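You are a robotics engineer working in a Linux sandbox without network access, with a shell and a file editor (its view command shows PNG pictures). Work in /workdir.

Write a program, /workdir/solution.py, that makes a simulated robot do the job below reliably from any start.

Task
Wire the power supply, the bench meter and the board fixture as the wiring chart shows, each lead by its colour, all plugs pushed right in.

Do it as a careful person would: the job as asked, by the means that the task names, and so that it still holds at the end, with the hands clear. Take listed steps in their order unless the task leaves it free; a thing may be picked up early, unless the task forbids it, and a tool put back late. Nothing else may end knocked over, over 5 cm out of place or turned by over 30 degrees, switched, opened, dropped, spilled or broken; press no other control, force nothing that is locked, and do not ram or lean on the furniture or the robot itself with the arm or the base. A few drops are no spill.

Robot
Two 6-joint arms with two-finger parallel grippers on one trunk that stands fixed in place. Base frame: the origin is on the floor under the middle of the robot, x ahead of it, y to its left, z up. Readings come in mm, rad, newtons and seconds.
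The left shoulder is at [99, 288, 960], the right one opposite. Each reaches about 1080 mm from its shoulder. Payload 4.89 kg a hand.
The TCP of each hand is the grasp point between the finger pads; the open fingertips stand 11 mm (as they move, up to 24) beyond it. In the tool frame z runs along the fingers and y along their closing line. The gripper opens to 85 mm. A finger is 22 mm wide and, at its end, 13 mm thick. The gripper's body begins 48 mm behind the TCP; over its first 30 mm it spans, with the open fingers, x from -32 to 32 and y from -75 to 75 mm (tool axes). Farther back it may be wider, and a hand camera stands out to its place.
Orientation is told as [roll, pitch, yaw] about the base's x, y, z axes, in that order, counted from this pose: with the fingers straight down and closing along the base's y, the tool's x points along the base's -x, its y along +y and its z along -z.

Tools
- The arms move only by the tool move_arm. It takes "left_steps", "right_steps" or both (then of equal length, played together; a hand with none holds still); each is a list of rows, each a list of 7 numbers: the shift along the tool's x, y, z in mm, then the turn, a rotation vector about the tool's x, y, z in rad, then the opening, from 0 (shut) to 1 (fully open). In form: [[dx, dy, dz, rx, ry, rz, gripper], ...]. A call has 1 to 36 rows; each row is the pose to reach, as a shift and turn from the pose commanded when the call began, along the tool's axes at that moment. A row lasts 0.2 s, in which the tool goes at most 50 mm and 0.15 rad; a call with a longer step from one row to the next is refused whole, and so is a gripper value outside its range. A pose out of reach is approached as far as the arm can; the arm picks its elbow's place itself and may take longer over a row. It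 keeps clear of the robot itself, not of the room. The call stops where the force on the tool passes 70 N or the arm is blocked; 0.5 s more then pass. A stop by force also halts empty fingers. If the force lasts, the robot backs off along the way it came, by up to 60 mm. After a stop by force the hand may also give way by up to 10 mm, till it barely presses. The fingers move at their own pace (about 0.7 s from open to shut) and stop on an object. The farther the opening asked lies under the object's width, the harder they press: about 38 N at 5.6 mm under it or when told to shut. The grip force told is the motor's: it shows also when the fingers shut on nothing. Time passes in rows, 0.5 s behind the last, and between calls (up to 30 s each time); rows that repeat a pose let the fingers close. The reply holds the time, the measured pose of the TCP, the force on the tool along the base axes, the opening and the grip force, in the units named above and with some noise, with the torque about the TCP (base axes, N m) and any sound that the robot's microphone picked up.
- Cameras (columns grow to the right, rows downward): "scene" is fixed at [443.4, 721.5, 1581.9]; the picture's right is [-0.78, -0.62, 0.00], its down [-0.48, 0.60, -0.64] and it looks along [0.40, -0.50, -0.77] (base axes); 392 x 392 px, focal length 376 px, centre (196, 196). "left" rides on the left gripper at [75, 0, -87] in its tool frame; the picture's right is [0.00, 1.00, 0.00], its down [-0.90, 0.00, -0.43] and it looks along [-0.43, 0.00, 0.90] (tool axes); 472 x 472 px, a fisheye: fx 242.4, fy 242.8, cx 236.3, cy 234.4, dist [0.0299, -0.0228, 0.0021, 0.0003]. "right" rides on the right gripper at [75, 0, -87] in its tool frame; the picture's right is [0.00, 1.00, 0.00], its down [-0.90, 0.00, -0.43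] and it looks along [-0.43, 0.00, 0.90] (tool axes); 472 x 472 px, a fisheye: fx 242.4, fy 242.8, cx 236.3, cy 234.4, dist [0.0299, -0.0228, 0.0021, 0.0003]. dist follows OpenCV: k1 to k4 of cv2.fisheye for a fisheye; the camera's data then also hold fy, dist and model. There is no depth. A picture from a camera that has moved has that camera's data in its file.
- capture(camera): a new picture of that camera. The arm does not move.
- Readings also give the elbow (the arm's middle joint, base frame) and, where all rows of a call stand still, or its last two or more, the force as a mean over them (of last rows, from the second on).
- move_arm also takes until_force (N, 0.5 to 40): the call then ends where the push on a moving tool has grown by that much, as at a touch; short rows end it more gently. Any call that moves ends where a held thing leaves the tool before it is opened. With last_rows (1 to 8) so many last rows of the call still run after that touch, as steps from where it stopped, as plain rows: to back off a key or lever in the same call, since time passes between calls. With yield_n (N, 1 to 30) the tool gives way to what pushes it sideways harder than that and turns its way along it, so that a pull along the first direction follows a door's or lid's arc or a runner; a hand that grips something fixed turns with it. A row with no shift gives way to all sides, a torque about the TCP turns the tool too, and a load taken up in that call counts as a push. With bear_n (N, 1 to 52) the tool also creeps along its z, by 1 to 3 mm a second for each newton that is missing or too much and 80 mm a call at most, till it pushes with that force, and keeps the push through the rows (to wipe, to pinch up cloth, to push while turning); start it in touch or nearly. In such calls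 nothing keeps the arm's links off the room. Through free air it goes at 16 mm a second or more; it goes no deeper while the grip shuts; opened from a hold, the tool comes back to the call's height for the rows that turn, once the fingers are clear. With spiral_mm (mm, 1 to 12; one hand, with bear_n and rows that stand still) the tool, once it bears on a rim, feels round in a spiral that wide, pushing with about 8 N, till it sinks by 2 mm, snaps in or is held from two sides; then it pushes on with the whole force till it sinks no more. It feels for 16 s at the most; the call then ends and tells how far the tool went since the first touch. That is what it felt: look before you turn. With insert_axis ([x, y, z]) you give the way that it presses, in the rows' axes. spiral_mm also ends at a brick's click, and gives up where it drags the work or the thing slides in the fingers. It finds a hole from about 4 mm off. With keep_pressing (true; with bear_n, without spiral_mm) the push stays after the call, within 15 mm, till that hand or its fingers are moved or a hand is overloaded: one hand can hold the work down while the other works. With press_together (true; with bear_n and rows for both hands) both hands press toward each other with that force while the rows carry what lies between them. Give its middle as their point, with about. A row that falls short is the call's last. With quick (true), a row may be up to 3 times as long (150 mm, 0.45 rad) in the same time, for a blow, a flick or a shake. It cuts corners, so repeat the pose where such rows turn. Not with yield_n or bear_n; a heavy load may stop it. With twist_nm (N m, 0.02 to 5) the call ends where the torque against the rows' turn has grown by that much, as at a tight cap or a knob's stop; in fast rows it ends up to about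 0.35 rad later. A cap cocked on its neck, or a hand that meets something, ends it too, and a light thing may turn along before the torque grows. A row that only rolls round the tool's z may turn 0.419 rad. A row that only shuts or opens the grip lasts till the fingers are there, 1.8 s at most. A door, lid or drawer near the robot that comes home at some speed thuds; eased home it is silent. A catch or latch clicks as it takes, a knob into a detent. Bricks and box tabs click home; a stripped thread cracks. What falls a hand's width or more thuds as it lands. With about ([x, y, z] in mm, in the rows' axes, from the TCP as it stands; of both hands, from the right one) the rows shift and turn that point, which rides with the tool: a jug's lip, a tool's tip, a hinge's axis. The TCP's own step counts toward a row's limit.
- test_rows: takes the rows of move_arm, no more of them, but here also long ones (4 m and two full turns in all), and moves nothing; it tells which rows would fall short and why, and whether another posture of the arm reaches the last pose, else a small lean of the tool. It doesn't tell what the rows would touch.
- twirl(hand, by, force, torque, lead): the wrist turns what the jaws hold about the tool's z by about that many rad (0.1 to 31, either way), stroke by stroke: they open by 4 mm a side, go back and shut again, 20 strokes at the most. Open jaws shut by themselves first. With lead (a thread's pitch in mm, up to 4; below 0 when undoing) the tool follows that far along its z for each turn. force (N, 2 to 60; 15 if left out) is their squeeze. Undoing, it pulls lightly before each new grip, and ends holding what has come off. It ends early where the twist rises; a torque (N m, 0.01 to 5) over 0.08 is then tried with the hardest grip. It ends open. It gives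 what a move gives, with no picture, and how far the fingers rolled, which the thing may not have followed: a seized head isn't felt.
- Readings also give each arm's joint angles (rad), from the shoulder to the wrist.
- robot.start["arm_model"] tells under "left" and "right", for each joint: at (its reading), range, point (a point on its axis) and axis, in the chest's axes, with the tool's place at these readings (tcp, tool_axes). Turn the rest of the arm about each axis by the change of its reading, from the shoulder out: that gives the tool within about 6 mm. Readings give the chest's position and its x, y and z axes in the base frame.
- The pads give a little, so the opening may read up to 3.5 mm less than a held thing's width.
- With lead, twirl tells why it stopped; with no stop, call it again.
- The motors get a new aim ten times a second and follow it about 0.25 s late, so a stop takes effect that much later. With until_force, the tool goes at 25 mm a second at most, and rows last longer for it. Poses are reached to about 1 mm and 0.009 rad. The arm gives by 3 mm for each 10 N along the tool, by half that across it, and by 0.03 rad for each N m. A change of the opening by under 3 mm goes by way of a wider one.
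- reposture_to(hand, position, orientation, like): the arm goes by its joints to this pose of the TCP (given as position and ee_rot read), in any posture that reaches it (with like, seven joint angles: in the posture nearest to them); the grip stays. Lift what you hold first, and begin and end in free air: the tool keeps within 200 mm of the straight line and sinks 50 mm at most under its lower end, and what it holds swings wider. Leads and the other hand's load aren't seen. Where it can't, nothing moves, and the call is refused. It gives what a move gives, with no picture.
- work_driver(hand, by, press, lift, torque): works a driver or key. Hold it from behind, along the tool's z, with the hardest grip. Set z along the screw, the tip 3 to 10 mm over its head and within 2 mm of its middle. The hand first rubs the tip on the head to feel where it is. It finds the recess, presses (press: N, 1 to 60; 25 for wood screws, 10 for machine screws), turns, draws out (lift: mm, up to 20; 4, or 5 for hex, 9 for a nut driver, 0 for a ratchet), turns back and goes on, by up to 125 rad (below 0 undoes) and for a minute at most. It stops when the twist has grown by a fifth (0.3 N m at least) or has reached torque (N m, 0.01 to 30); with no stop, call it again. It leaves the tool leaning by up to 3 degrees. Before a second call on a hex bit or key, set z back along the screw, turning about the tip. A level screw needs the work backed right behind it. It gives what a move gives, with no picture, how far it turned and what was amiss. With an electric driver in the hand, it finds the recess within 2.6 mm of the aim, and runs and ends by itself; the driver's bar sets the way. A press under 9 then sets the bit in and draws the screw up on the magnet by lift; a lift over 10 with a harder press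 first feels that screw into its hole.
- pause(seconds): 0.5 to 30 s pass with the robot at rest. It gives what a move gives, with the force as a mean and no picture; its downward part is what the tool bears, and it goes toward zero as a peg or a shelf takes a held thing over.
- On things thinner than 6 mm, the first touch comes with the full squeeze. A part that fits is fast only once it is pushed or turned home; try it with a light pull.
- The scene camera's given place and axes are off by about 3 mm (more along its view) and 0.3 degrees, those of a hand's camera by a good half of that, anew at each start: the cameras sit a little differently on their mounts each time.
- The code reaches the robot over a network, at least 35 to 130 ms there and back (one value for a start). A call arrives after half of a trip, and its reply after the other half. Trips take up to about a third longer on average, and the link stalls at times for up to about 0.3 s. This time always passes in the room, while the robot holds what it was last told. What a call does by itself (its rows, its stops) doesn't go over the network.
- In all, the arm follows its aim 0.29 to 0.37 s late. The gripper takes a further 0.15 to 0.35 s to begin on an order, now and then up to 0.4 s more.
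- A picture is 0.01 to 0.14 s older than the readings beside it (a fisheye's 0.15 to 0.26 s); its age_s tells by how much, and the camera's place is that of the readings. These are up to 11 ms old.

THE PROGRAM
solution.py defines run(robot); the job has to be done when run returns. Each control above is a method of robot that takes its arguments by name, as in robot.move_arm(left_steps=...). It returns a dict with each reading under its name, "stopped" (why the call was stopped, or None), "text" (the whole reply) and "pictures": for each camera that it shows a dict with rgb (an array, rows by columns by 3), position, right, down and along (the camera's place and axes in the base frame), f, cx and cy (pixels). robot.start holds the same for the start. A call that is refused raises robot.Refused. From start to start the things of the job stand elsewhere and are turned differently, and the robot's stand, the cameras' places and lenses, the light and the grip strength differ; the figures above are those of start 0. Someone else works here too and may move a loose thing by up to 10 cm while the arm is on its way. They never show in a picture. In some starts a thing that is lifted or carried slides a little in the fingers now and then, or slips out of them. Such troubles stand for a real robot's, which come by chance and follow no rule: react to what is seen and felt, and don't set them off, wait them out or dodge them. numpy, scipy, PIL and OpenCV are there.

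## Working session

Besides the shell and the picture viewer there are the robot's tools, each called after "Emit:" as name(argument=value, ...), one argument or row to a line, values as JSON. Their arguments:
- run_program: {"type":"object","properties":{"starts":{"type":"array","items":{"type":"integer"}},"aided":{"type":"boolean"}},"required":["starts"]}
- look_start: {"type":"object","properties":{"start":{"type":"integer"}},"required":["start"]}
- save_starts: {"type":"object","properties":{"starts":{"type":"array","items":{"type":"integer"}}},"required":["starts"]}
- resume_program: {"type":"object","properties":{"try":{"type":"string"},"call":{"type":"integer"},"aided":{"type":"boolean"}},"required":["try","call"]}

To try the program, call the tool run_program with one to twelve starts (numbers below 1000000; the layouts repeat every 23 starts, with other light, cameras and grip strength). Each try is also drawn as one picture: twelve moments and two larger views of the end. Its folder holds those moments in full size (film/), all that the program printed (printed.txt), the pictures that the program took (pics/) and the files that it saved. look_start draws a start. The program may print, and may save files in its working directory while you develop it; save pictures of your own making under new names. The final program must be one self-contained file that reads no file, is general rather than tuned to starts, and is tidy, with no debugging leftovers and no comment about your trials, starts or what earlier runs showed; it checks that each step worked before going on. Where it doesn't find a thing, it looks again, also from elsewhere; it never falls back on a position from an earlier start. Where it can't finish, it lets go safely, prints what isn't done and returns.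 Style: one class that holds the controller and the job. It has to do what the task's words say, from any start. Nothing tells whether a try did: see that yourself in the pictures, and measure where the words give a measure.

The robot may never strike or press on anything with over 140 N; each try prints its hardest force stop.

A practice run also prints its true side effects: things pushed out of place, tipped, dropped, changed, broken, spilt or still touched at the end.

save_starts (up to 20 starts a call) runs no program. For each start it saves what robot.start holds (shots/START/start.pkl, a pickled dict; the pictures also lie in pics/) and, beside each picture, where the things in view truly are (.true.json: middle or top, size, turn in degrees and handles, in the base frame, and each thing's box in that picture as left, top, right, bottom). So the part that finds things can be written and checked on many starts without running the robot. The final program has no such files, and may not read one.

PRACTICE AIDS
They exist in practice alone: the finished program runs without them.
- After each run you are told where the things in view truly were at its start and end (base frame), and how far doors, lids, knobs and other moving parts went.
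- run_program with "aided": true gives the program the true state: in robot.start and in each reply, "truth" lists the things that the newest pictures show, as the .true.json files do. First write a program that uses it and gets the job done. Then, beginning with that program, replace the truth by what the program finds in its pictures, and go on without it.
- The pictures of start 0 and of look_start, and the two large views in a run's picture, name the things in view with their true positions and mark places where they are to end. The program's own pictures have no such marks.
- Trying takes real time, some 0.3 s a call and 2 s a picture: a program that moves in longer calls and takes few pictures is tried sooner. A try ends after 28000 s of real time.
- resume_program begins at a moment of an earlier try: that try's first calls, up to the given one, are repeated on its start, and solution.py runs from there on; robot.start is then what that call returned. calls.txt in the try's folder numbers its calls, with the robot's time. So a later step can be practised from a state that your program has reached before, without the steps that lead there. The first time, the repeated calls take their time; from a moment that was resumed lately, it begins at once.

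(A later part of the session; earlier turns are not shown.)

```bash
cd /workdir && sed -n 1,420p dev/job.py
```

```text
# ---------------------------------------------------------------- the job

class Wirer:
    """Moves the two arms, and wires the instruments with them."""

    LEANS = np.radians([10, 20])
    MOST_YAW = np.radians(100)
    APPROACH_GAP = 22.0
    CARRY_HEIGHT = 55.0
    TRAVEL_HEIGHT = 150.0
    LANE = 100.0  # how far before the instruments a plug is carried
    SPAN = 340.0  # how far a plug can be taken from the other one of its lead without dragging it
    PUSH = 25.0
    MOST_STICKOUT = 3.0
    MOST_MOVES = 40

    def __init__(self, robot):
        self.robot = robot
        self.state = robot.start
        self.gap = {hand: FULL_GAP for hand in HANDS}
        self.camera_place = {hand: CAMERA_PLACE for hand in HANDS}
        chest = np.array(self.state["chest position"])
        self.shoulder = {hand: chest + self.state["arm_model"][hand]["point"][0] for hand in HANDS}
        self.panels = {}
        self.middle, self.yaw, self.bench = None, 0.0, None
        self.wiring = None
        self.order = []
        self.filled = {}
        self.loose = {colour: [] for colour in LEADS}
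        self.cables = {}
        self.misses = []
        self.cleared = []
        self.hold = None

    # ------------------------------------------------------------ controller

    def pose(self, hand):
        turn = Rotation.from_euler("xyz", self.state[f"{hand}_ee_rot"]).as_matrix()
        return np.array(self.state[f"{hand}_position"]), turn @ FINGERS_DOWN

    def move_hands(self, goals, pace=40.0, **options):
        """Takes hands straight to their (place, axes), at pace mm a row. False if the move was stopped."""
        while True:
            ways = {}
            for hand, (place, axes) in goals.items():
                here, facing = self.pose(hand)
                ways[hand] = np.append(facing.T @ (place - here), Rotation.from_matrix(facing.T @ axes).as_rotvec())
            count = max(int(max(np.linalg.norm(way[:3]) / pace, np.linalg.norm(way[3:]) / 0.13)) + 1
                        for way in ways.values())
            steps = {f"{hand}_steps": [[*(way * row / count).tolist(), self.gap[hand] / FULL_GAP]
                                       for row in range(1, min(count, 36) + 1)] for hand, way in ways.items()}
            self.state = self.robot.move_arm(**steps, **options)
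            if self.state["stopped"] or count <= 36:
                return not self.state["stopped"]

    def move(self, hand, place, axes, pace=40.0, **options):
        return self.move_hands({hand: (place, axes)}, pace, **options)

    def hold_still(self, hand, rows, **options):
        steps = [[0.0] * 6 + [self.gap[hand] / FULL_GAP]] * rows
        self.state = self.robot.move_arm(**{f"{hand}_steps": steps}, **options)

    def grip(self, hand, gap):
        """Works the fingers and gives the gap that they reach."""
        self.gap[hand] = gap
        self.hold_still(hand, 2)
        return self.state[f"{hand}_finger_gap"]

    def settle(self):
        self.state = self.robot.pause(seconds=0.5)

    def look(self, hand):
        """A view from the hand's camera. Its place is the mean of two noisy readings."""
        self.settle()
        picture = self.robot.capture(camera=hand)["pictures"][hand]
        place, axes = self.pose(hand)
        origin = place + axes @ self.camera_place[hand]
        told_origin = picture["position"] + axes @ (self.camera_place[hand] - CAMERA_PLACE)
        told_axes = np.array([picture["right"], picture["down"], picture["along"]])
        return make_view(picture, (origin + told_origin) / 2, (CAMERA_AXES @ axes.T + told_axes) / 2)

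    def reaches(self, hand, place, axes):
        """Whether the arm takes this pose with its elbow still bent."""
        wrist = place - 242 * axes[:, 2] - self.shoulder[hand]
        outward = np.sqrt(max(wrist[0] ** 2 + wrist[1] ** 2 - 133 ** 2, 0))
        return outward > 250 and np.hypot(outward - 100, wrist[2]) < 800

    def rest_pose(self, hand):
        return self.shoulder[hand] + [470, 130 * SIDE[hand], 110], tool_axes(0, 0)

    def make_room(self, hand):
        """Takes the other hand out of this one's way."""
        other = HANDS[hand == "left"]
        if distance(self.pose(other)[0], self.rest_pose(other)[0]) > 20:
            self.move(other, *self.rest_pose(other))

    # ------------------------------------------------------------ survey

    def calibrate(self, hand, views):
        place = find_camera_place(views)
        if place is not None:
            self.camera_place[hand] = place
        return place is not None

    def find_instruments(self):
        """Finds the instruments roughly, and where the cameras sit on the hands."""
        views = {hand: [] for hand in HANDS}
        ranges = {}
        for forward, aside, up, lean in ((630, 70, 60, 0.0), (600, 70, 60, 0.3), (620, 190, 20, 0.3),
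                                         (620, -50, 20, 0.3), (660, 130, -10, 0.1), (660, 10, -10, 0.1),
                                         (560, 300, 20, 0.4), (560, -160, 20, 0.4)):
            self.move_hands({hand: (self.shoulder[hand] * [1, 0, 1] + [forward, aside + 220 * SIDE[hand], up],
                                    tool_axes(0, lean)) for hand in HANDS})
            for hand in HANDS:
                view = self.look(hand)
                views[hand].append(view)
                for name, panel in find_panels(view).items():
                    if distance(panel.place, view.origin) < ranges.get(name, np.inf):
                        ranges[name], self.panels[name] = distance(panel.place, view.origin), panel
            if lean and in_a_row(self.panels) and all(self.calibrate(hand, views[hand]) for hand in HANDS):
                break
        return in_a_row(self.panels)

    def measure_panel(self, name):
        """Finds an instrument's sockets exactly, from close by."""
        for back, up, aside in ((70, 75, 0), (60, 90, 20), (90, 110, -20), (100, 70, 0)):
            panel = self.panels[name]
            place = panel.place - back * ahead(panel.yaw) + up * UP + aside * leftward(panel.yaw)
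            axes = tool_axes(panel.yaw, np.radians(25))
            hand = "left" if self.reaches("left", place, axes) else "right"
            self.make_room(hand)
            self.move(hand, place, axes)
            view = self.look(hand)
            exact = fit_panel(view, find_panels(view).get(name, panel))
            if exact and distance(exact.place, panel.place) < 60:
                self.panels[name] = exact
                return True
        return False

    def find_wiring(self):
        for forward, up, aside, lean in ((0, 220, 0, 62), (20, 240, 70, 65), (20, 240, -70, 65), (-80, 260, 0, 55)):
            place = self.middle + forward * ahead(self.yaw) + up * UP + aside * leftward(self.yaw)
            hand = "left" if place[1] > 0 else "right"
            self.make_room(hand)
            self.move(hand, place, tool_axes(self.yaw, np.radians(lean)))
            self.wiring = read_chart(self.look(hand), self.middle + 265 * ahead(self.yaw) + 150 * UP, self.yaw)
            if self.wiring:
                return True
        return False

    def survey(self):
        if not self.find_instruments():
            return False
        if not all(self.measure_panel(name) for name in sorted(PANELS, key=lambda n: self.panels[n].place[1])):
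            return False
        self.middle = np.mean([panel.place for panel in self.panels.values()], axis=0)
        self.yaw = np.mean([panel.yaw for panel in self.panels.values()])
        self.bench = self.middle[2] - SOCKET_HEIGHT
        return self.find_wiring()

    def spot(self, depth, aside, height=PLUG_HALF_WIDTH):
        """The place that far before the instruments, to the left of their middle and over the bench."""
        return self.middle - depth * ahead(self.yaw) + aside * leftward(self.yaw) + (height - SOCKET_HEIGHT) * UP

    def depth(self, place):
        return (self.middle - place) @ ahead(self.yaw)

    def aside(self, place):
        return (place - self.middle) @ leftward(self.yaw)

    def seat(self, socket):
        """The place of a plug that is right in this socket."""
        place = socket_place(self.panels[socket[0]], socket[1])
        return self.spot(self.depth(place) + PLUG_HALF_LENGTH, self.aside(place), SOCKET_HEIGHT)

    def open_sockets(self, colour):
        return sorted((socket for socket in self.wiring[colour] if socket not in self.filled),
                      key=lambda socket: self.aside(self.seat(socket)))

    def plan_of(self, view, middle, half_size):
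        return make_plan(view, np.array([*middle[:2], self.bench + PLUG_HALF_WIDTH]), half_size, self.panels.values())

    def loose_plugs(self, plan, colour):
        """The plugs of this colour in the plan, without those that stick in sockets."""
        sights = [self.seat(socket) - plan.eye for socket in self.wiring[colour] if socket in self.filled]
        images = [plan.eye + sight * (plan.corner[2] - plan.eye[2]) / sight[2] for sight in sights]
        return [plug for plug in find_plugs(plan, colour) if all(distance(plug.place, at) > 25 for at in images)]

    def misses_at(self, plug):
        return sum(miss.colour == plug.colour and distance(miss.place, plug.place) < 20 for miss in self.misses)

    def scan(self):
        """Finds the loose plugs and the cables, looking from further places while a plug is missing."""
        def trust(plug):
            return plug.score - 0.2 * self.misses_at(plug)

        wanted = self.unwired()
        plugs = []
        for depth, aside in ((80, 200), (170, 150), (60, 370), (170, 330)):
            self.move_hands({hand: (self.spot(depth, aside * SIDE[hand], 250), tool_axes(self.yaw, 0.05))
                             for hand in HANDS})
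            plans = []
            for hand in HANDS:
                view = self.look(hand)
                plans.append(self.plan_of(view, view.origin + [40, 40 * SIDE[hand], 0], (230, 320)))
            if not plugs:
                self.cables = {colour: np.vstack([plan.points[colour] for plan in plans]) for colour in LEADS}
            plugs = distinct(plugs + [plug for plan in plans for colour in wanted
                                      for plug in self.loose_plugs(plan, colour)])
            for colour in LEADS:
                best = sorted((plug for plug in plugs if plug.colour == colour), key=trust, reverse=True)
                self.loose[colour] = best[:len(self.open_sockets(colour))]
            if sum(trust(plug) > 0.55 for plug in self.loose[wanted[0]]) == len(self.open_sockets(wanted[0])):
                return

    # ------------------------------------------------------------ planning

    def other_end(self, plug):
        """The place of the other plug of this one's lead, or None."""
        ends = [self.seat(socket) for socket in self.wiring[plug.colour] if socket in self.filled]
        ends += [other.place for other in self.loose[plug.colour] if other is not plug]
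        return ends[0] if ends else None

    def arch_distance(self, places, colours):
        """How far plugs at these places lie outside the arches that these leads make once they are wired."""
        distances = np.full(np.shape(places)[:-1], np.inf)
        for colour in colours:
            right, left = sorted(self.aside(self.seat(socket)) for socket in self.wiring[colour])
            reach = 65 + (CABLE_LENGTH - (left - right)) / 2
            beside = np.abs(self.aside(places) - (left + right) / 2) - (left - right) / 2
            distances = np.minimum(distances, np.maximum(beside, self.depth(places) - reach))
        return distances

    def free_spots(self, plug, aim):
        """Places to lay the plug down, the best first: near aim, and clear of cables now and later."""
        spots = np.array([self.spot(depth, aside) for depth in range(105, 211, 15) for aside in range(-440, 441, 10)])
        costs = np.linalg.norm(spots - aim, axis=1)
        earlier = self.order[:self.order.index(plug.colour)]
        costs += 5 * np.maximum(45 - self.arch_distance(spots, earlier), 0)
        cables = [points for colour, points in self.cables.items() if colour != plug.colour]
        end = self.other_end(plug)
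        if end is not None:
            own = self.cables[plug.colour]
            cables.append(own[np.linalg.norm(own - end, axis=1) < np.linalg.norm(own - plug.place, axis=1)])
            if len(self.open_sockets(plug.colour)) == 1:
                costs += 8 * np.maximum(np.linalg.norm(spots - end, axis=1) - self.SPAN, 0)
            costs += 150 * ((self.aside(spots) > self.aside(end)) != (self.aside(plug.place) > self.aside(end)))
        room, _ = KDTree(np.vstack(cables)).query(spots[:, None] + np.outer([-25, 0, 15], ahead(self.yaw)))
        costs += 8 * np.maximum(38 - room.min(1), 0)
        return spots[costs.argsort()]

    def next_move(self):
        """The plug to take next, where it is to go, and the socket there if it is to be plugged in."""
        unwired = self.unwired()
        for index, colour in enumerate(unwired):
            plugs = sorted(self.loose[colour], key=lambda plug: -abs(self.aside(plug.place)))
            for plug in plugs:
                if self.arch_distance(plug.place, unwired[:index]) < 28 and self.cleared.count(colour) < 4:
                    self.cleared.append(colour)
                    side = np.sign(self.aside(plugs[0].place))
                    return plug, self.spot(self.depth(plug.place), side * 290), None

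        colour = next((colour for colour in unwired if self.loose[colour]), None)
        if colour is None:
            return None
        plugs = sorted(self.loose[colour], key=lambda plug: self.aside(plug.place))
        sockets = self.open_sockets(colour)
        if len(plugs) == 1:
            socket = min(sockets, key=lambda socket: distance(self.seat(socket), plugs[0].place))
            return plugs[0], self.seat(socket), socket

        moves = [(plug, self.seat(socket), socket) for plug, socket in zip(plugs, sockets)]
        trailing, leading = sorted(moves, key=lambda move: distance(move[1], self.other_end(move[0])))
        if distance(leading[1], trailing[0].place) < self.SPAN:
            return leading
        side = np.sign(self.aside(leading[1]) - self.aside(trailing[1]))
        halt = self.free_spots(leading[0], self.spot(180, self.aside(trailing[1]) + 45 * side))[0]
        if side * (self.aside(halt) - self.aside(leading[0].place)) > 60:
            return leading[0], halt, None
        return trailing

    def new_hold(self, hand, lean):
        """A grip from above on a lying plug. Its offset is the plug's place in the tool frame."""
        tips = UP * (1.5 + FINGER_HALF_WIDTH * np.sin(lean) - PLUG_HALF_WIDTH) - 2 * ahead(0)
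        offset = np.array([0, 0, FINGER_REACH]) - tool_axes(0, lean).T @ tips
        return SimpleNamespace(hand=hand, lean=lean, offset=offset, entry=0, on_cable=False)

    def hand_pose(self, hold, place, yaw):
        """The pose of the hand that puts what it holds at this place and yaw."""
        axes = tool_axes(yaw, hold.lean)
        return place - axes @ hold.offset, axes

    def can_hold(self, hold, place, yaw):
        return self.reaches(hold.hand, *self.hand_pose(hold, place, yaw))

    def hand_for(self, stations):
        """The hand that can hold a plug at the first of these (place, yaw), and at the others if either can."""
        def merit(hand):
            holds = [self.new_hold(hand, lean) for lean in self.LEANS]
            reached = [[self.can_hold(hold, *station) for station in stations] for hold in holds]
            return max(reached), reached[0], -distance(stations[0][0], self.shoulder[hand])

        return max(HANDS, key=merit)

    def obstacles(self):
        """Points on the instruments' walls, and on and under the plugs that stick in them."""
        walls = [(0, y) for y in np.linspace(-1, 1, 23) * CASE_HALF_WIDTH]
        walls += [(x, side * CASE_HALF_WIDTH) for x in np.linspace(0, CASE_DEPTH, 15) for side in (-1, 1)]
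        points = [panel.place + x * ahead(self.yaw) + y * leftward(self.yaw) + (z - SOCKET_HEIGHT) * UP
                  for panel in self.panels.values() for x, y in walls for z in np.linspace(0, CASE_HEIGHT, 8)]
        points += [self.seat(socket) - x * ahead(self.yaw) + y * leftward(self.yaw) + z * UP for socket in self.filled
                   for x in range(-14, 35, 6) for y in (-6, 6) for z in (-35, -20, -6, 6)]
        return np.array(points)

    def fits(self, obstacles, place, axes):
        """Whether the hand, open for a plug, keeps off the obstacles in this pose."""
        x, y, z = ((obstacles - place) @ axes).T
        depth, width = (np.interp(FINGER_REACH - z, HAND_PROFILE[:, 0], HAND_PROFILE[:, k]) for k in (1, 2))
        return not np.any((np.abs(x) < depth + 3) & (np.abs(y) < self.APPROACH_GAP / 2 + width + 3))

    def choose_hold(self, hand, plug, plan, aim):
        """The best way to take the plug, or None.

        Where a cable lies in the way, the fingers come down before or behind the plug and slide along it, which
        pushes that cable off. Where the plug itself can't be gripped, it is towed by its own cable.
        """
        ways = [(plug.place, plug.yaw, entry, False, 0.6 * abs(entry + 2) + 45 * self.misses_at(plug))
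                for entry in (0, -12, 12, -24, 24, -36, 36, -48)]
        ways += [(point.place, wrapped(point.yaw + turn + flip), 0, True, 80 + 2 * index + 20 * abs(turn))
                 for index, point in enumerate(trace_cable(plan, plug)) if index
                 for turn in (0, -0.6, 0.6) for flip in (0, np.pi)]
        obstacles = self.obstacles()
        best, least = None, np.inf
        for (place, yaw, entry, on_cable, cost), lean in itertools.product(ways, self.LEANS):
            hold = self.new_hold(hand, lean)
            hold.place, hold.yaw, hold.entry, hold.on_cable = place, yaw, entry, on_cable
            landing = place + entry * ahead(yaw)
            cost += 50 * lean + 30 * (not self.can_hold(hold, aim, self.yaw))
            cost += clutter_at(plan, plug.colour, landing - 2 * ahead(yaw), yaw, self.APPROACH_GAP)
            if cost < least and abs(wrapped(yaw - self.yaw)) < self.MOST_YAW and all(
                    self.can_hold(hold, at, yaw) and self.fits(obstacles, *self.hand_pose(hold, at, yaw))
                    for at in (landing, place)):
                best, least = hold, cost
        return best

    # ------------------------------------------------------------ handling

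    def look_at_plug(self, hand, plug):
        """Finds the plug anew from straight above. Gives it with the plan round it, or None."""
        hold = self.new_hold(hand, self.LEANS[0])
        for _ in range(3):
            yaw = self.yaw + np.clip(wrapped(plug.yaw - self.yaw), -1.2, 1.2)
            over = [plug.place + forward * ahead(yaw) + 105 * UP for forward in (65, 35, 5, -25)]
            place = next((at for at in over if self.can_hold(hold, at, yaw)), over[-1])
            self.move(hand, *self.hand_pose(hold, place, yaw))
            plan = self.plan_of(self.look(hand), plug.place, (130, 130))
            found = [other for other in self.loose_plugs(plan, plug.colour) if other.score > 0.45]
            nearest = min(found, key=lambda other: distance(other.place, plug.place) - 60 * other.score, default=None)
            if nearest is None or distance(nearest.place, plug.place) > 40:
                return None
            if distance(nearest.place, plug.place) < 15:
                return nearest, plan
            plug = nearest
        return None

    def holding(self, hold):
        gap = self.state[f"{hold.hand}_finger_gap"]
        return 0.8 < gap < 6 if hold.on_cable else abs(gap - 2 * PLUG_HALF_WIDTH) < 1.3

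    def pick(self, hold):
        hand = hold.hand
        place, axes = self.hand_pose(hold, hold.place, hold.yaw)
        landing = place + hold.entry * ahead(hold.yaw)
        self.move(hand, landing + 90 * UP, axes)
        self.move(hand, landing + 45 * UP, axes)
        if not self.move(hand, landing + 6 * UP, axes, 5, until_force=6):
            return False
        if not self.move(hand, landing, axes, 2, until_force=5):
            lift = np.clip((self.pose(hand)[0] - landing)[2], 0, 4) + 0.5
            place = place + lift * UP
            hold.offset -= axes.T @ UP * lift
        if hold.entry:
            self.move(hand, place, axes, 4, until_force=7)
        self.grip(hand, 0)
        return self.holding(hold)

    def lead_through(self, hold, stops, pace=15.0):
        """Takes what the hand holds through these (place, yaw). False where it snags or slips out."""
        return all(self.move(hold.hand, *self.hand_pose(hold, *stop), pace, until_force=6) and self.holding(hold)
                   for stop in stops)

    def lift(self, hold):
        """Draws the plug out from under what may lie on its pin, and lifts it clear of the instruments."""
        start = hold.place + 3 * UP
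        if hold.entry <= 0 and not hold.on_cable:
            start = start + (hold.entry - 15) * ahead(hold.yaw)
        depths = sorted({self.depth(start), max(self.depth(start), self.LANE)})
        places = [start] + [self.spot(depth, self.aside(start), self.CARRY_HEIGHT) for depth in depths]
        return self.lead_through(hold, [(place, hold.yaw) for place in places])

    def carry(self, hold, place):
        """Takes the lifted plug to over this place, or to the lane before it."""
        over = self.spot(max(self.depth(place), self.LANE), self.aside(place), self.CARRY_HEIGHT)
        return self.lead_through(hold, [(over, self.yaw)])

    def let_go(self):
        """Lowers what the working hand still holds till it lies on the bench, opens, and rises."""
        hold, self.hold = self.hold, None
        if not hold:
            return
        place, axes = self.pose(hold.hand)
        drop = (place + axes @ hold.offset)[2] - self.bench - PLUG_HALF_WIDTH - 1
        if self.gap[hold.hand] == 0:
            if drop > 1 and self.state[f"{hold.hand}_finger_gap"] > 0.8:
                self.move(hold.hand, place - drop * UP, axes, 5, until_force=4)
            self.grip(hold.hand, self.APPROACH_GAP)
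            place, _ = self.pose(hold.hand)
        place = place + 40 * UP - 5 * axes[:, 2]
```

```bash
cd /workdir && sed -n 420,570p dev/job.py; cat dev/debug.py dev/trace.py dev/build.sh dev/sumlog.py dev/mont.py dev/off.py dev/data.py dev/t5.py
```

```text
        place = place + 40 * UP - 5 * axes[:, 2]
        self.move(hold.hand, place, axes, 15)
        self.move(hold.hand, self.spot(self.depth(place) + 15, self.aside(place), self.TRAVEL_HEIGHT), axes)

    def push(self, hold, socket, spiral):
        """Feels for the hole and presses the plug in. True once it has snapped in or has got to its seat."""
        axis = self.pose(hold.hand)[1].T @ ahead(self.yaw)
        self.hold_still(hold.hand, 3, bear_n=self.PUSH, spiral_mm=spiral, insert_axis=axis.tolist())
        place, axes = self.pose(hold.hand)
        short = self.depth(place + axes @ hold.offset) - self.depth(self.seat(socket))
        return "snap" in self.state["text"] or short < 4

    def insert(self, hold, socket):
        """Puts the plug into the socket. Where that fails, the plug is drawn back to the lane."""
        def before(gap):
            return self.seat(socket) - (PIN_LENGTH + gap) * ahead(self.yaw), self.yaw

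        for spiral in (5, 9):
            if not self.lead_through(hold, [before(25)], 8):
                break
            self.lead_through(hold, [before(5)], 4)
            if self.holding(hold) and self.push(hold, socket, spiral):
                return True
            self.move(hold.hand, *self.hand_pose(hold, *before(25)), 5)
        self.lead_through(hold, [before(self.LANE - PIN_LENGTH - PLUG_HALF_LENGTH)])
        return False

    def stickout(self, hold, socket, colour):
        """Looks at the socket, twice if need be: how far its plug stands out, or None."""
        seat = self.seat(socket)
        for up in (60, 80):
            self.move(hold.hand, *self.hand_pose(hold, seat + up * UP, self.yaw))
            out = plug_stickout(make_plan(self.look(hold.hand), seat, (80, 60)), colour, seat, self.yaw)
            if out is not None:
                return out
        return None

    def secure(self, hold, socket, colour):
        """Sees whether the socket's plug is right in, and presses it home where it stands out."""
        seat = self.seat(socket)
        out = self.stickout(hold, socket, colour)
        for _ in range(3):
            if out is None or out < self.MOST_STICKOUT:
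                break
            place, axes = self.hand_pose(hold, seat - out * ahead(self.yaw), self.yaw)
            self.move(hold.hand, place + 30 * UP, axes)
            self.move(hold.hand, place, axes, 5, until_force=6)
            self.grip(hold.hand, 0)
            if self.holding(hold):
                self.move(hold.hand, *self.hand_pose(hold, seat + 5 * ahead(self.yaw), self.yaw), 1,
                          until_force=self.PUSH)
            self.grip(hold.hand, self.APPROACH_GAP)
            out = self.stickout(hold, socket, colour)
        if out is None:
            self.filled.pop(socket, None)
        else:
            self.filled[socket] = out

    # ------------------------------------------------------------ the job

    def take(self, plug, aim):
        """Grips the plug with the hand that suits its way to aim. Gives the hold, or None."""
        yaw = self.yaw + np.clip(wrapped(plug.yaw - self.yaw), -self.MOST_YAW, self.MOST_YAW)
        hand = self.hand_for([(plug.place, yaw), (aim, self.yaw)])
        self.gap[hand] = self.APPROACH_GAP
        self.make_room(hand)
        sighting = self.look_at_plug(hand, plug)
        self.hold = sighting and self.choose_hold(hand, *sighting, aim)
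        if self.hold and self.pick(self.hold):
            return self.hold
        self.misses.append(plug)
        return None

    def move_plug(self, plug, aim, socket):
        """Takes the plug to its socket. Without one, or where that fails, lays it on a free spot."""
        hold = self.take(plug, aim)
        if not hold:
            return
        if not self.lift(hold):
            self.misses.append(plug)
            return
        if hold.on_cable:
            aim = self.spot(200, self.aside(hold.place) + np.copysign(70, (hold.place - plug.place) @ leftward(self.yaw)))
        elif socket:
            if not self.can_hold(hold, aim, self.yaw):
                aim = self.spot(170, self.aside(aim))
            elif not self.carry(hold, aim):
                aim = plug.place
            elif not self.insert(hold, socket):
                aim = self.spot(170, self.aside(aim))
            else:
                self.grip(hold.hand, self.APPROACH_GAP)
                self.secure(hold, socket, plug.colour)
                return
        if self.holding(hold):
            self.carry(hold, max(self.free_spots(plug, aim), key=lambda spot: self.can_hold(hold, spot, self.yaw)))

    def check_all(self):
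        """Looks at every socket again, as a later lead may have pulled on an earlier one."""
        sockets = {socket: colour for colour in LEADS for socket in self.wiring[colour]}
        for socket in sorted(sockets, key=lambda socket: self.aside(self.seat(socket))):
            seat = self.seat(socket)
            hand = self.hand_for([(seat, self.yaw)])
            self.gap[hand] = self.APPROACH_GAP
            self.make_room(hand)
            holds = [self.new_hold(hand, lean) for lean in self.LEANS]
            self.secure(max(holds, key=lambda hold: self.can_hold(hold, seat, self.yaw)), socket, sockets[socket])

    def unwired(self):
        return [colour for colour in self.order if self.open_sockets(colour)]

    def wire(self):
        """Wires the leads, the one with the widest and flattest arch first."""
        self.order = sorted(LEADS, key=lambda colour: -distance(*map(self.seat, self.wiring[colour])))
        fruitless = 0
        for _ in range(self.MOST_MOVES):
            self.scan()
            move = self.next_move()
            if move:
                self.move_plug(*move)
                self.let_go()
            fruitless += not move
            if not move or not self.unwired():
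                self.check_all()
            if not self.unwired() or fruitless == 2:
                return

    def report(self):
        if not self.wiring:
            print("Not done: the instruments or the wiring chart were not found.")
            return
        missing = [f"the {colour} plug is not right in socket {index + 1} of the {name}"
                   for colour in LEADS for name, index in self.wiring[colour]
                   if self.filled.get((name, index), np.inf) >= self.MOST_STICKOUT]
        print("Not done: " + "; ".join(missing) + "." if missing else "Done: all six plugs are right in.")

    def run(self):
        try:
            if self.survey():
                self.wire()
        except self.robot.Refused as refusal:
            print("The robot refused a move:", refusal)
            self.let_go()
        self.move_hands({hand: self.rest_pose(hand) for hand in HANDS})
        self.report()


def run(robot):
    Wirer(robot).run()


# ================= DEV ONLY =================
import pickle, time
np.set_printoptions(suppress=True, linewidth=220, precision=1)
LOG = []
def log(*a):
    LOG.append(' '.join(str(x) for x in a))
def brief(x):
    if isinstance(x, SimpleNamespace):
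        if hasattr(x, 'colour') and hasattr(x, 'place'): return f'<{x.colour} {x.place[:2].round()} {np.degrees(x.yaw):.0f} s{getattr(x,"score",0):.2f}>'
        if hasattr(x, 'hand'): return f'<{x.hand} lean{np.degrees(x.lean):.0f} e{x.entry}{" CABLE" if x.on_cable else ""}>'
        return '<..>'
    if isinstance(x, (list, tuple)): return '[' + ' '.join(brief(y) for y in x) + ']'
    if isinstance(x, np.ndarray): return str(x.round())
    if isinstance(x, dict): return brief(list(x.values()))
    if isinstance(x, float): return f'{x:.2f}'
    return str(x)
class Dev(Wirer):
    n = 0; held = None
    def look(self, hand):
        v = super().look(hand)
        self.n += 1
        r = self.robot.last_capture
        import inspect
        who = inspect.stack()[1].function
        place, axes = self.pose(hand)
        pickle.dump(dict(picture=r['pictures'][hand], truth=r.get('truth'), hand=hand, who=who, place=place, axes=axes, camera_place=self.camera_place[hand],
                         origin=v.origin, vaxes=v.axes, gap=self.state[hand+'_finger_gap'], panels={k: vars(p) for k, p in self.panels.items()}, bench=self.bench,
                         filled=dict(self.filled), hold={k: x for k, x in vars(self.held).items() if not isinstance(x, SimpleNamespace)} if self.held else None,
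                         colour=None, loose=self.loose, wiring=self.wiring, middle=self.middle, yaw=self.yaw), open(f'v{self.n:03d}.pkl', 'wb'))
        cv2.imwrite(f'v{self.n:03d}.jpg', r['pictures'][hand]['rgb'][:, :, ::-1])
        msg = f'    v{self.n:03d} {hand} {who}'
        if self.gap[hand] == 0 and self.held and r.get('truth'):
            T = [t for t in r['truth'] if 'plug' in t['name']]
            if T:
                t = min(T, key=lambda t: distance(t['centre'], place)); yaw = np.radians(t['yaw'] + 90)
                q = axes.T @ (np.array(t['centre']) + (axes @ tool_axes(0, self.held.lean).T)[:, 0] - place) - self.held.offset
                msg += f" inhand {tool_axes(0, self.held.lean) @ q} tilt {t['tilt']} gap {self.state[hand+'_finger_gap']} F {self.state[hand+'_wrist_force']}"
        if 'inhand' in msg or who in ('look_at_plug', 'stickout', 'scan') and hand == 'left' or who != 'scan' and self.order: log(msg)
        return v
    def scan(self):
        super().scan(); log(f"{self.state['clock']:.0f}s scan", brief(self.loose))
    def pick(self, hold):
        ok = super().pick(hold); log(f"{self.state['clock']:.0f}s pick", brief(hold), ok, 'gap', self.state[hold.hand + '_finger_gap']); return ok
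    def push(self, hold, socket, spiral):
        if INHAND: self.look(hold.hand)
        ok = super().push(hold, socket, spiral); place, axes = self.pose(hold.hand)
        log('    push', socket, ok, 'short %.1f' % (self.depth(place + axes @ hold.offset) - self.depth(self.seat(socket))), 'gap', self.state[hold.hand + '_finger_gap']); return ok
class Spy:
    def __init__(s, robot): s._r = robot
    def __getattr__(s, k): return getattr(s._r, k)
    def capture(s, **kw):
        s.last_capture = s._r.capture(**kw); return s.last_capture
    def move_arm(s, **kw):
        r = s._r.move_arm(**kw)
        ex = [l.replace('the force on the tool changed by as much as was asked', 'FORCE').split(';')[0][:90] for l in r['text'].split('\n') if not l.startswith(('left_', 'right_', 'clock', 'chest')) and 'joints allow' not in l and 'it sank and' not in l]
        if ex: log('      !', r['clock'], ex, [r[h + '_wrist_force'] for h in HANDS if h + '_steps' in kw])
        return r
def traced(name):
    f = getattr(Wirer, name)
    def g(self, *a, **k):
        if a and isinstance(a[0], SimpleNamespace) and hasattr(a[0], 'hand'): self.held = a[0]
        out = f(self, *a, **k)
        log(f"{self.state['clock']:.0f}s {name}", '->', brief(out))
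        return out
    setattr(Dev, name, g)
for name in TRACE:
    if hasattr(Wirer, name): traced(name)
def run(robot):
    w = Dev(Spy(robot))
    try:
        w.run()
    finally:
        open('log.txt', 'w').write('\n'.join(LOG) + '\n')
INHAND = True
TRACE = 'survey next_move look_at_plug lift carry insert stickout'.split()
#!/bin/bash
# build.sh dev|final [extra dev file]
cd /workdir
if [ "$1" = final ]; then cat dev/vision.py dev/job.py > solution.py; else
(cat dev/vision.py dev/job.py; echo; cat dev/trace.py dev/debug.py $2) > solution.py; fi
python3 -m py_compile solution.py
import sys,re,glob
# one line per move
for d in sys.argv[1:]:
    print('==',d)
    line='';so=[]
    for l in open(d+'/log.txt'):
        l=l.strip()
        if 'next_move' in l:
            if line: print(line)
            m=re.match(r'(\d+)s next_move -> \[<(\w+) \[(.*?)\] (\S+) s(\S+)> \[(.*?)\] (.*)\]',l)
            line=f"{m[1]}s {m[2][:3]} {'/'.join(x.strip('.') for x in m[3].split())} {m[4]}° s{m[5]} > {'park '+'/'.join(x.strip('.') for x in m[6].split()[:2]) if m[7]=='None' else m[7][1:4]+m[7][-2]}:" if m else l
        elif l.startswith('v') and 'look_at_plug' in l: line+=' '+l.split()[0]
        elif 'look_at_plug -> None' in l: line+=' NOTSEEN'
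        elif ' pick ' in l:
            m=re.search(r'<(\w)\w+ lean(\d+) (.*?)> (\w+) gap (\S+)',l); line+=f" {m[1].upper()}{'' if m[2]=='10' else m[2]}{'' if m[3]=='e0' else ' '+m[3]}{'' if m[4]=='True' else ' FAIL'} g{m[5]}"
        elif 'lift -> False' in l: line+=' LIFTFAIL'
        elif 'survey ->' in l: print(l,end=' ')
        elif 'carry -> False' in l: line+=' CARRYFAIL'
        elif 'insert -> False' in l: line+=' INSFAIL'
        elif 'inhand' in l:
            m=re.search(r'inhand \[(.*?)\] tilt (\d+)',l); v=[float(x) for x in m[1].split()]
            if abs(v[0]-2.5)>4 or abs(v[1])>2.5 or abs(v[2])>3 or abs(int(m[2])-90)>3: line+=f' {l.split()[0]} OFF{v} t{m[2]}'
        elif l.startswith('!'):
            if 'snap' in l and 'first touch' in l and 'stopped' not in l:
                m=re.search(r'touch: \[(.*?)\]',l); v=[float(x) for x in m[1].split(',')]
                if abs(v[1])>2 or abs(v[2])>3.5: line+=f' spiral{v}'
            elif re.search(r'row (9|1\d) .*FORCE.*\[\[-?[012]\.\d, -?[012]\.\d, -?[012]\.\d\]\]',l): line+=' f'
            else: line+=' {'+re.sub(r"stopped in row |\((left|right) hand\)|the (left|right) tool went since the first|'",'',l[2:])+'}'
        elif l.startswith('push'):
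            if 'False' in l: line+=' PUSHFAIL '+l.split('False')[1]
        elif 'stickout ->' in l:
            v=l.split('-> ')[1]; line+=' o'+(v if v=='None' else f'{float(v):.0f}')
    print(line)
import sys,cv2,numpy as np,glob
# usage: mont.py out cols scale crop(x0,y0,x1,y1|-) files...
out,cols,k,crop=sys.argv[1],int(sys.argv[2]),float(sys.argv[3]),sys.argv[4]
ims=[]
for f in sys.argv[5:]:
    im=cv2.imread(f)
    if crop!='-':
        x0,y0,x1,y1=map(int,crop.split(',')); im=im[y0:y1,x0:x1]
    im=cv2.resize(im,None,fx=k,fy=k,interpolation=cv2.INTER_CUBIC if k>=1 else cv2.INTER_AREA)
    cv2.putText(im,'/'.join(f.split('/')[-2:])[-26:],(3,12),0,.4,(255,0,255),1); ims.append(im)
H=max(i.shape[0] for i in ims);W=max(i.shape[1] for i in ims)
ims=[cv2.copyMakeBorder(i,0,H-i.shape[0],0,W-i.shape[1],0) for i in ims]
while len(ims)%cols: ims.append(ims[0]*0)
cv2.imwrite(out,np.vstack([np.hstack(ims[r:r+cols]) for r in range(0,len(ims),cols)]))
import sys,glob,pickle,time;sys.path.insert(0,'/workdir/dev')
from vision import *
np.set_printoptions(suppress=True,linewidth=200,precision=2)
def load(f):
    d=pickle.load(open(f,'rb')); d=SimpleNamespace(**d); d.view=make_view(d.picture,d.origin,d.vaxes)
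    d.P=[SimpleNamespace(**p) for p in d.panels.values()]; d.f=f; return d
def true_plugs(d,c):
    out=[]
    for t in d.truth or []:
        if t['name']==c+' test plug':
            yaw=np.radians(t['yaw']+90); out.append(SimpleNamespace(place=np.array(t['centre'])-ahead(yaw),yaw=yaw,tilt=t['tilt']))
    return out
import sys;sys.path.insert(0,'/workdir/dev')
from off import *
import t3
def survey_views():
    L=pickle.load(open('/workdir/dev/layouts.pkl','rb'))
    for d in sorted(glob.glob('/workdir/runs/00[56]_start*'),key=lambda s:int(s.split('start')[1])):
        s=int(d.split('start')[1])
        M={h:find_camera_place([t3.loadv(d+f'/{h[0]}{i}.pkl',h) for i in (0,1)]) for h in HANDS}
        P=[SimpleNamespace(place=np.array([885,p[1],780.]),yaw=0.) for p in L[s%23]['panels'].values()]
        for n,h in [('l0','left'),('l2','left'),('l3','left'),('l4','left'),('r0','right'),('r1','right')]:
            v=t3.loadv(d+f'/{n}.pkl',h,M[h])
            yield SimpleNamespace(view=v,truth=v.truth,P=P,f=f'{s}{n}',who='scan' if n[1]=='0' else 'close',filled={})
def run_views(pat,whos=('scan','look_at_plug')):
    for f in sorted(glob.glob(pat+'/v*.pkl')):
        d=load(f)
        if d.who in whos and d.truth is not None: yield d
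import sys;sys.path.insert(0,'/workdir/dev')
from data import *
E=[];F=[];M=[]
src=itertools.chain(survey_views() if 's' in sys.argv[1] else [],*[run_views(p) for p in sys.argv[2:]])
for d in src:
    o=d.view.origin
    plan=make_plan(d.view,np.array([760,o[1],746.5]),(220,360) if d.who!='look_at_plug' else (160,130),d.P)
    for c in LEADS:
        allT=true_plugs(d,c)
        if sum(t.place[2]>770 for t in allT)==2 or (getattr(d,'wiring',None) and all(s in d.filled for s in d.wiring[c])): continue
        found=find_plugs(plan,c)
        for t in allT:
            q=t.place
            if q[2]>770:
                q=o+(q-o)*(746.5-o[2])/(q[2]-o[2]); found=[f for f in found if distance(f.place,q)>25]; continue
            m=[f for f in found if distance(f.place[:2],q[:2])<14]; found=[f for f in found if all(f is not x for x in m)]
            at=(q-plan.corner)[:2].astype(int); H,W=plan.seen.shape
            if not(30<at[1]<H-30 and 30<at[0]<W-30 and plan.seen[at[1]-28:at[1]+28,at[0]-28:at[0]+28].all()): continue
            if m:
                e=m[0].place-q; a=wrapped(m[0].yaw-t.yaw)*57.3
                E.append([d.who=='scan',LEADS.index(c),e@ahead(t.yaw),e@leftward(t.yaw),a,m[0].score])
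                if abs(a)>8 or m[0].score<0.55: M.append(f'{d.f[-24:]} {c} {q.round()} weak {m[0].score:.2f} yawerr {a:.0f} dy {q[1]-o[1]:.0f}')
            else: M.append(f'{d.f[-24:]} {c} {q.round()} MISS dy {q[1]-o[1]:.0f}')
        F+=[(f.score,d.f[-24:],c,f.place[:2].round(),round(f.yaw*57.3)) for f in found]
E=np.array(E)
for sc in(1,0):
    for c in range(3):
        m=(E[:,0]==sc)&(E[:,1]==c)&(abs(E[:,4])<8); print(sc,LEADS[c],m.sum(),'mean',E[m,2:5].mean(0),'sd',E[m,2:5].std(0),'score',np.percentile(E[m,5],[0,5,50]))
print('\n'.join(M[:30]),len(M)); print(len(F),'false'); [print(f'{f[0]:.2f}',*f[1:]) for f in sorted(F,key=lambda f:-f[0])[:14]]
```

```bash
cd /workdir && ls runs/012_start20 | head -30; ls runs/012_start20 | wc -l; python3 dev/sumlog.py runs/012_start20 | head -30
```

```text
calls.txt
film
film.png
log.txt
pics
printed.txt
solution.py
v001.jpg
v001.pkl
v002.jpg
v002.pkl
v003.jpg
v003.pkl
v004.jpg
v004.pkl
v005.jpg
v005.pkl
v006.jpg
v006.pkl
v007.jpg
v007.pkl
v008.jpg
v008.pkl
v009.jpg
v009.pkl
v010.jpg
v010.pkl
v011.jpg
v011.pkl
v012.jpg
731
== runs/012_start20
30s survey -> True 38s red 814/24 -21° s0.99 > park 814/-101: v011 L g12.9
93s yel 721/309 20° s0.92 > park 721/479: v020 L g13.3
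151s bla 726/10 1° s0.54 > boa0: v029 NOTSEEN
184s bla 582/250 86° s0.50 > pow2: v038 NOTSEEN
216s bla 679/17 10° s0.45 > boa0: v047 NOTSEEN
248s bla 501/-62 108° s0.44 > boa0: v056 NOTSEEN
277s bla 583/70 88° s0.47 > boa0: v065 NOTSEEN
310s bla 608/-422 -168° s0.44 > boa0: v074 NOTSEEN
340s bla 937/798 24° s0.43 > pow2: v083 NOTSEEN
373s bla 671/798 155° s0.43 > pow2: v092 NOTSEEN
404s bla 827/796 22° s0.42 > pow2: v101 NOTSEEN
436s bla 700/-420 155° s0.41 > boa0: v110 NOTSEEN
466s bla 679/-420 27° s0.41 > boa0: v119 NOTSEEN
494s bla 733/797 -158° s0.40 > pow2: v128 NOTSEEN
525s bla 649/-421 28° s0.41 > boa0: v137 NOTSEEN
551s bla 824/-421 24° s0.42 > boa0: v146 NOTSEEN
579s bla 731/-420 27° s0.39 > boa0: v155 NOTSEEN
610s bla 501/3 -108° s0.40 > boa0: v164 NOTSEEN
643s bla 698/798 -23° s0.40 > pow2: v173 NOTSEEN
672s bla 752/-421 27° s0.38 > boa0: v182 NOTSEEN
699s bla 773/-421 27° s0.41 > boa0: v191 NOTSEEN
726s bla 584/48 -87° s0.38 > boa0: v200 NOTSEEN
760s bla 801/-421 154° s0.39 > boa0: v209 NOTSEEN
788s bla 503/49 104° s0.41 > boa0: v218 NOTSEEN
820s bla 931/-422 26° s0.40 > boa0: v227 NOTSEEN
848s bla 496/274 116° s0.40 > pow2: v236 NOTSEEN
880s bla 890/799 -155° s0.37 > pow2: {886.2 [left hand out of reach, approached as far as the arm can: row 10 (row 10: joint 3 at its e] [[0.2, 0.7, -0.6]]} v245 NOTSEEN
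910s bla 633/799 -158° s0.38 > pow2: v254 NOTSEEN
943s bla 612/799 -159° s0.40 > pow2: v263 NOTSEEN
```

```bash
cd /workdir && R=runs/012_start20; python3 dev/mont.py /tmp/m.png 3 1.2 - $R/v009.jpg $R/v010.jpg $R/v011.jpg $R/v021.jpg $R/v022.jpg $R/v029.jpg; head -30 $R/log.txt
```

```text
30s survey -> True
    v009 left scan
38s scan [[<red [814.  24.] -21 s0.99> <red [ 753. -136.] -21 s0.97>] [<black [773. 166.] -18 s1.00> <black [715.  -2.] -19 s0.94>] [<yellow [662. 468.] 22 s0.97> <yellow [723. 309.] 20 s0.91>]]
38s next_move -> [<red [814.  24.] -21 s0.99> [ 814. -101.  746.] None]
    v011 left look_at_plug
47s look_at_plug -> [<red [813.  24.] -21 s1.00> <..>]
55s pick <left lean10 e0> True gap 12.9
60s lift -> True
65s carry -> True
    v012 left scan
    v014 left scan
    v016 left scan
    v018 left scan
93s scan [[<red [ 752. -135.] -20 s1.00> <red [789. -86.] -39 s1.00>] [<black [773. 166.] -18 s1.00> <black [727.   9.] -1 s0.50>] [<yellow [660. 468.] 20 s0.99> <yellow [721. 309.] 20 s0.92>]]
93s next_move -> [<yellow [721. 309.] 20 s0.92> [721. 479. 746.] None]
    v020 left look_at_plug
101s look_at_plug -> [<yellow [722. 310.] 21 s1.00> <..>]
109s pick <left lean10 e0> True gap 13.3
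112s lift -> True
119s carry -> True
    v021 left scan
    v023 left scan
    v025 left scan
    v027 left scan
151s scan [[<red [ 752. -134.] -21 s1.00> <red [788. -88.] -38 s1.00>] [<black [773. 167.] -17 s1.00> <black [726.  10.] 1 s0.54>] [<yellow [660. 474.] 3 s0.98> <yellow [735. 444.] 39 s0.94>]]
151s next_move -> [<black [726.  10.] 1 s0.54> [871.  35. 780.] [board fixture 0]]
    v029 left look_at_plug
160s look_at_plug -> None
    v030 left scan
    v032 left scan
```

View /tmp/m.png

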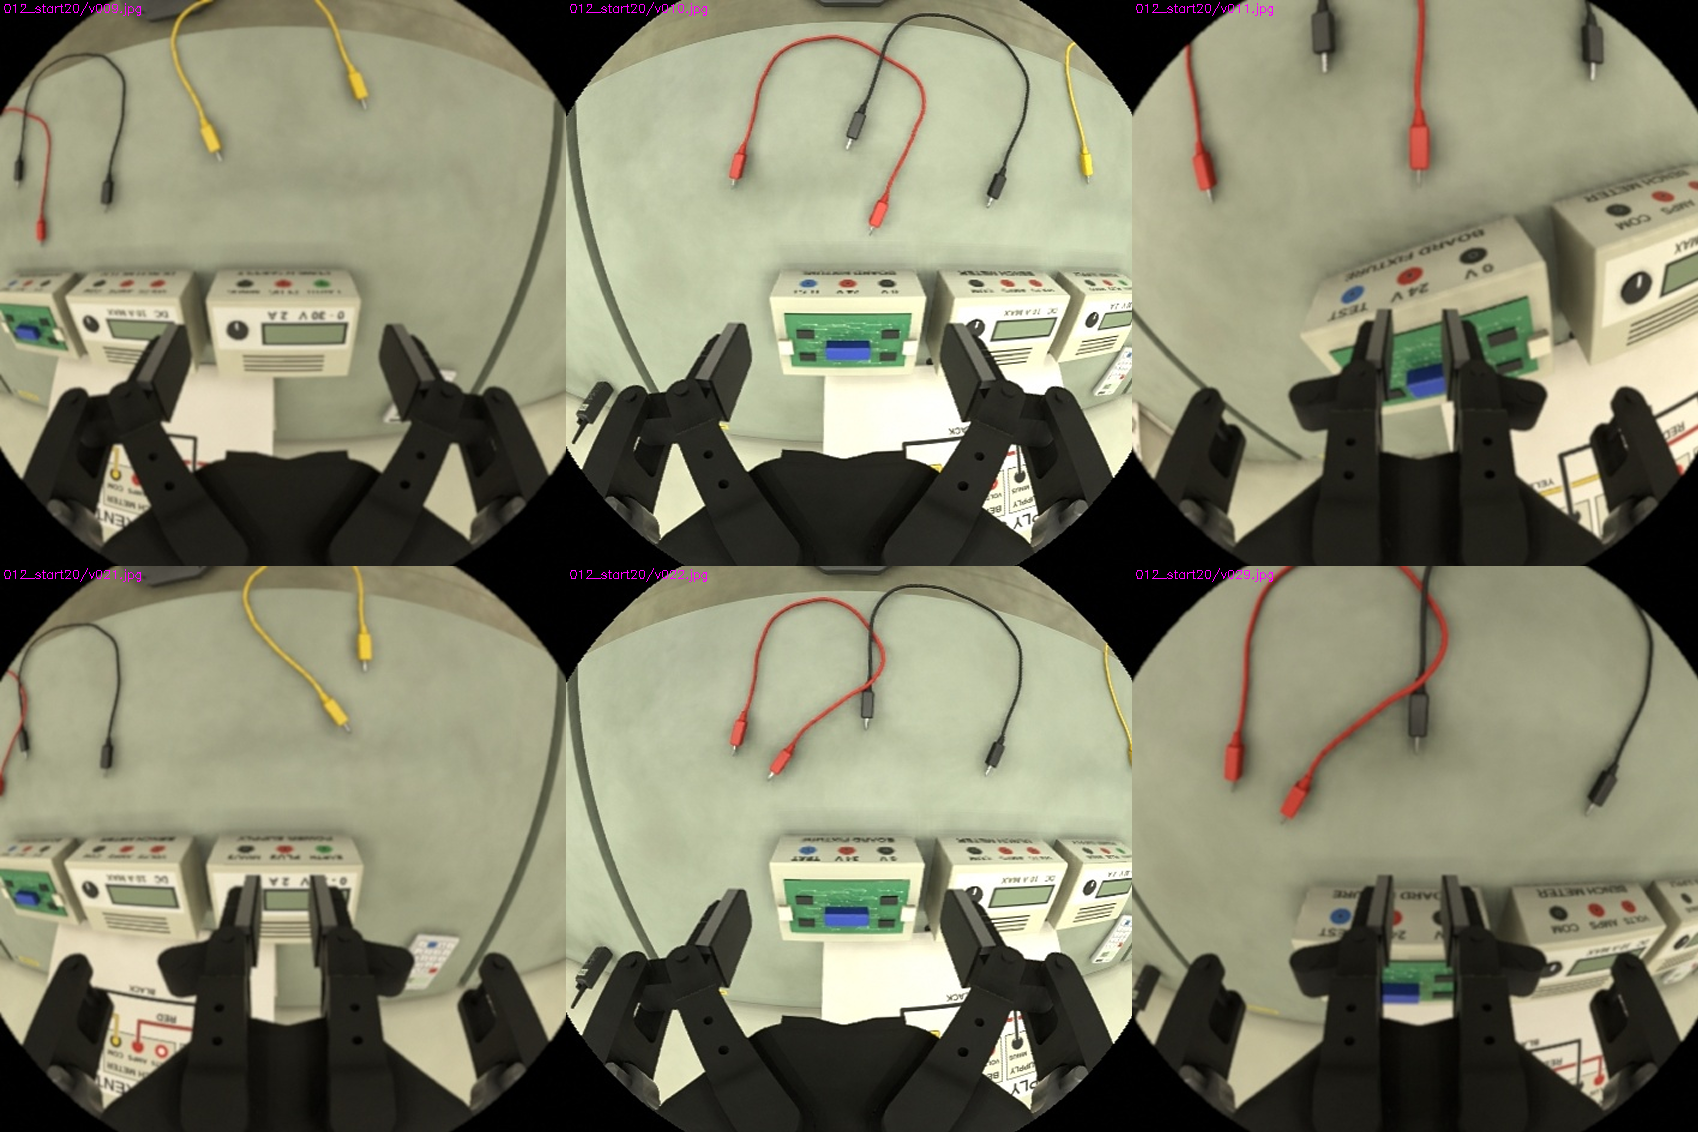

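```bash
cd /workdir && python3 dev/sumlog.py runs/012_start16 | head -20 | cut -c1-220; grep -n "scan" runs/012_start16/log.txt | head -40 | cut -c1-250
```

```text
== runs/012_start16
29s survey -> True 37s red 803/33 11° s0.99 > park 803/-101: v011 L g13.1
78s yel 764/322 -22° s0.96 > park 764/479: v014 L g12.7 f
120s bla 828/-15 22° s0.98 > boa0: v017 R g12.9 {142.3 [3 : the held thing left the tool] [[-0.5, -0.6, 0.6]]} LIFTFAIL
152s bla 816/-11 24° s0.99 > boa0: v020 R g12.6 o-0
198s red 842/12 -1° s0.99 > park 842/-101: v025 L e0 CABLE g2.8 {220.5 [2 : FORCE] [[5.1, 1.1, -1.7]]} CARRYFAIL
235s bla 799/156 0° s0.98 > pow2: v028 L g12.8 o0
290s red 812/9 -62° s0.96 > park 705/239: v033 L e0 CABLE g4.2 {312.8 [2 : FORCE] [[4.5, -2.6, -0.7]]} CARRYFAIL
327s red 809/14 -64° s0.97 > park 690/229: v036 L e0 CABLE g3.4 {350.1 [2 : FORCE] [[2.4, -3.0, -1.9]]} CARRYFAIL
364s red 804/12 -72° s0.95 > park 690/229: v039 L20 g12.8 f
411s red 788/-82 -87° s0.98 > ben1: v042 L g12.8 o0
468s red 640/208 148° s0.79 > pow1: v047 L e0 CABLE FAIL g0.1
499s red 656/235 144° s0.96 > pow1: v050 L e0 CABLE g2.6 f
537s red 677/186 171° s0.78 > pow1: v053 L e0 CABLE g2.9 {558.1 [3 : the held thing left the tool] [[0.0, 1.5, -0.2]]} LIFTFAIL
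569s red 678/183 175° s0.78 > pow1: v056 L e0 CABLE g2.5
610s red 653/133 162° s0.97 > pow1: v059 L e0 CABLE g2.5
650s red 656/71 179° s0.98 > pow1: v062 L e0 CABLE g2.4
691s red 688/35 -162° s1.00 > pow1: v065 L e0 CABLE g2.3
734s red 643/108 -166° s0.97 > pow1: v068 L e0 CABLE g2.0
776s red 670/148 -152° s0.93 > pow1: v071 L e0 CABLE g2.6
2:    v009 left scan
3:37s scan [[<red [803.  33.] 11 s0.99> <red [ 835. -135.] 10 s0.95>] [<black [827. -12.] 10 s1.00> <black [800. 155.] 9 s0.95>] [<yellow [827. 480.] -21 s0.97> <yellow [765. 321.] -22 s0.96>]]
10:    v012 left scan
11:78s scan [[<red [782. -91.] -28 s0.99> <red [ 835. -135.] 10 s0.96>] [<black [828. -15.] 22 s0.99> <black [799. 152.] 22 s0.97>] [<yellow [827. 480.] -20 s0.98> <yellow [764. 322.] -22 s0.96>]]
19:    v015 left scan
20:120s scan [[<red [782. -92.] -27 s0.99> <red [ 835. -136.] 10 s0.94>] [<black [828. -15.] 22 s0.98> <black [799. 152.] 22 s0.95>] [<yellow [827. 480.] -29 s0.98> <yellow [751. 459.] 5 s0.97>]]
27:    v018 left scan
28:152s scan [[<red [777. -89.] -30 s0.99> <red [ 835. -135.] 10 s0.95>] [<black [799. 152.] 22 s0.96> <black [816. -11.] 24 s0.99>] [<yellow [750. 459.] 5 s0.97> <yellow [826. 480.] -29 s0.97>]]
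41:    v023 left scan
42:198s scan [[<red [842.  12.] -1 s0.99> <red [ 835. -136.] 10 s0.94>] [<black [799. 152.] 10 s0.91>] [<yellow [751. 461.] 5 s0.98> <yellow [827. 482.] -29 s0.97>]]
50:    v026 left scan
51:235s scan [[<red [833.   4.] -15 s0.97> <red [ 835. -133.] 3 s0.95>] [<black [799. 156.] 0 s0.98>] [<yellow [751. 460.] 4 s0.98> <yellow [827. 480.] -29 s0.97>]]
64:    v031 left scan
65:290s scan [[<red [ 834. -129.] -25 s0.97> <red [812.   9.] -62 s0.96>] [] [<yellow [752. 461.] 5 s0.98> <yellow [827. 482.] -29 s0.96>]]
73:    v034 left scan
74:327s scan [[<red [ 831. -127.] -36 s0.98> <red [809.  14.] -64 s0.97>] [] [<yellow [751. 460.] 5 s0.98> <yellow [827. 481.] -29 s0.97>]]
82:    v037 left scan
83:364s scan [[<red [ 829. -121.] -39 s0.98> <red [804.  12.] -72 s0.95>] [] [<yellow [751. 460.] 4 s0.98> <yellow [827. 481.] -29 s0.96>]]
91:    v040 left scan
92:411s scan [[<red [788. -82.] -87 s0.98> <red [693. 224.] 17 s0.77>] [] [<yellow [751. 460.] 5 s0.98> <yellow [827. 480.] -29 s0.96>]]
105:    v045 left scan
106:468s scan [[<red [640. 208.] 148 s0.79>] [] [<yellow [826. 481.] -29 s0.99> <yellow [751. 460.] 5 s0.98>]]
111:    v048 left scan
112:499s scan [[<red [656. 235.] 144 s0.96>] [] [<yellow [752. 460.] 5 s0.97> <yellow [828. 480.] -30 s0.95>]]
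120:    v051 left scan
121:537s scan [[<red [677. 186.] 171 s0.78>] [] [<yellow [826. 481.] -29 s0.98> <yellow [751. 460.] 5 s0.97>]]
128:    v054 left scan
129:569s scan [[<red [678. 183.] 175 s0.78>] [] [<yellow [752. 460.] 5 s0.97> <yellow [828. 481.] -29 s0.96>]]
136:    v057 left scan
137:610s scan [[<red [653. 133.] 162 s0.97>] [] [<yellow [751. 460.] 5 s0.97> <yellow [828. 481.] -28 s0.96>]]
144:    v060 left scan
145:650s scan [[<red [656.  71.] 179 s0.98>] [] [<yellow [751. 460.] 5 s0.97> <yellow [827. 480.] -29 s0.96>]]
152:    v063 left scan
153:691s scan [[<red [688.  35.] -162 s1.00>] [] [<yellow [827. 481.] -29 s0.98> <yellow [751. 461.] 5 s0.97>]]
160:    v066 left scan
161:734s scan [[<red [643. 108.] -166 s0.97>] [] [<yellow [827. 481.] -29 s0.98> <yellow [752. 460.] 5 s0.96>]]
168:    v069 left scan
169:776s scan [[<red [670. 148.] -152 s0.93>] [] [<yellow [750. 460.] 5 s0.98> <yellow [826. 481.] -29 s0.96>]]
176:    v072 left scan
177:818s scan [[<red [626. 100.] 179 s0.97>] [] [<yellow [751. 460.] 5 s0.98> <yellow [827. 481.] -29 s0.97>]]
```

```bash
cd /workdir && R=runs/012_start16; python3 dev/mont.py /tmp/m.png 4 1.0 40,0,472,300 $R/v010.jpg $R/v013.jpg $R/v019.jpg $R/v024.jpg $R/v027.jpg $R/v032.jpg $R/v038.jpg $R/v041.jpg $R/v046.jpg $R/v047.jpg $R/v050.jpg $R/v056.jpg
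```

```text
(no output)
```

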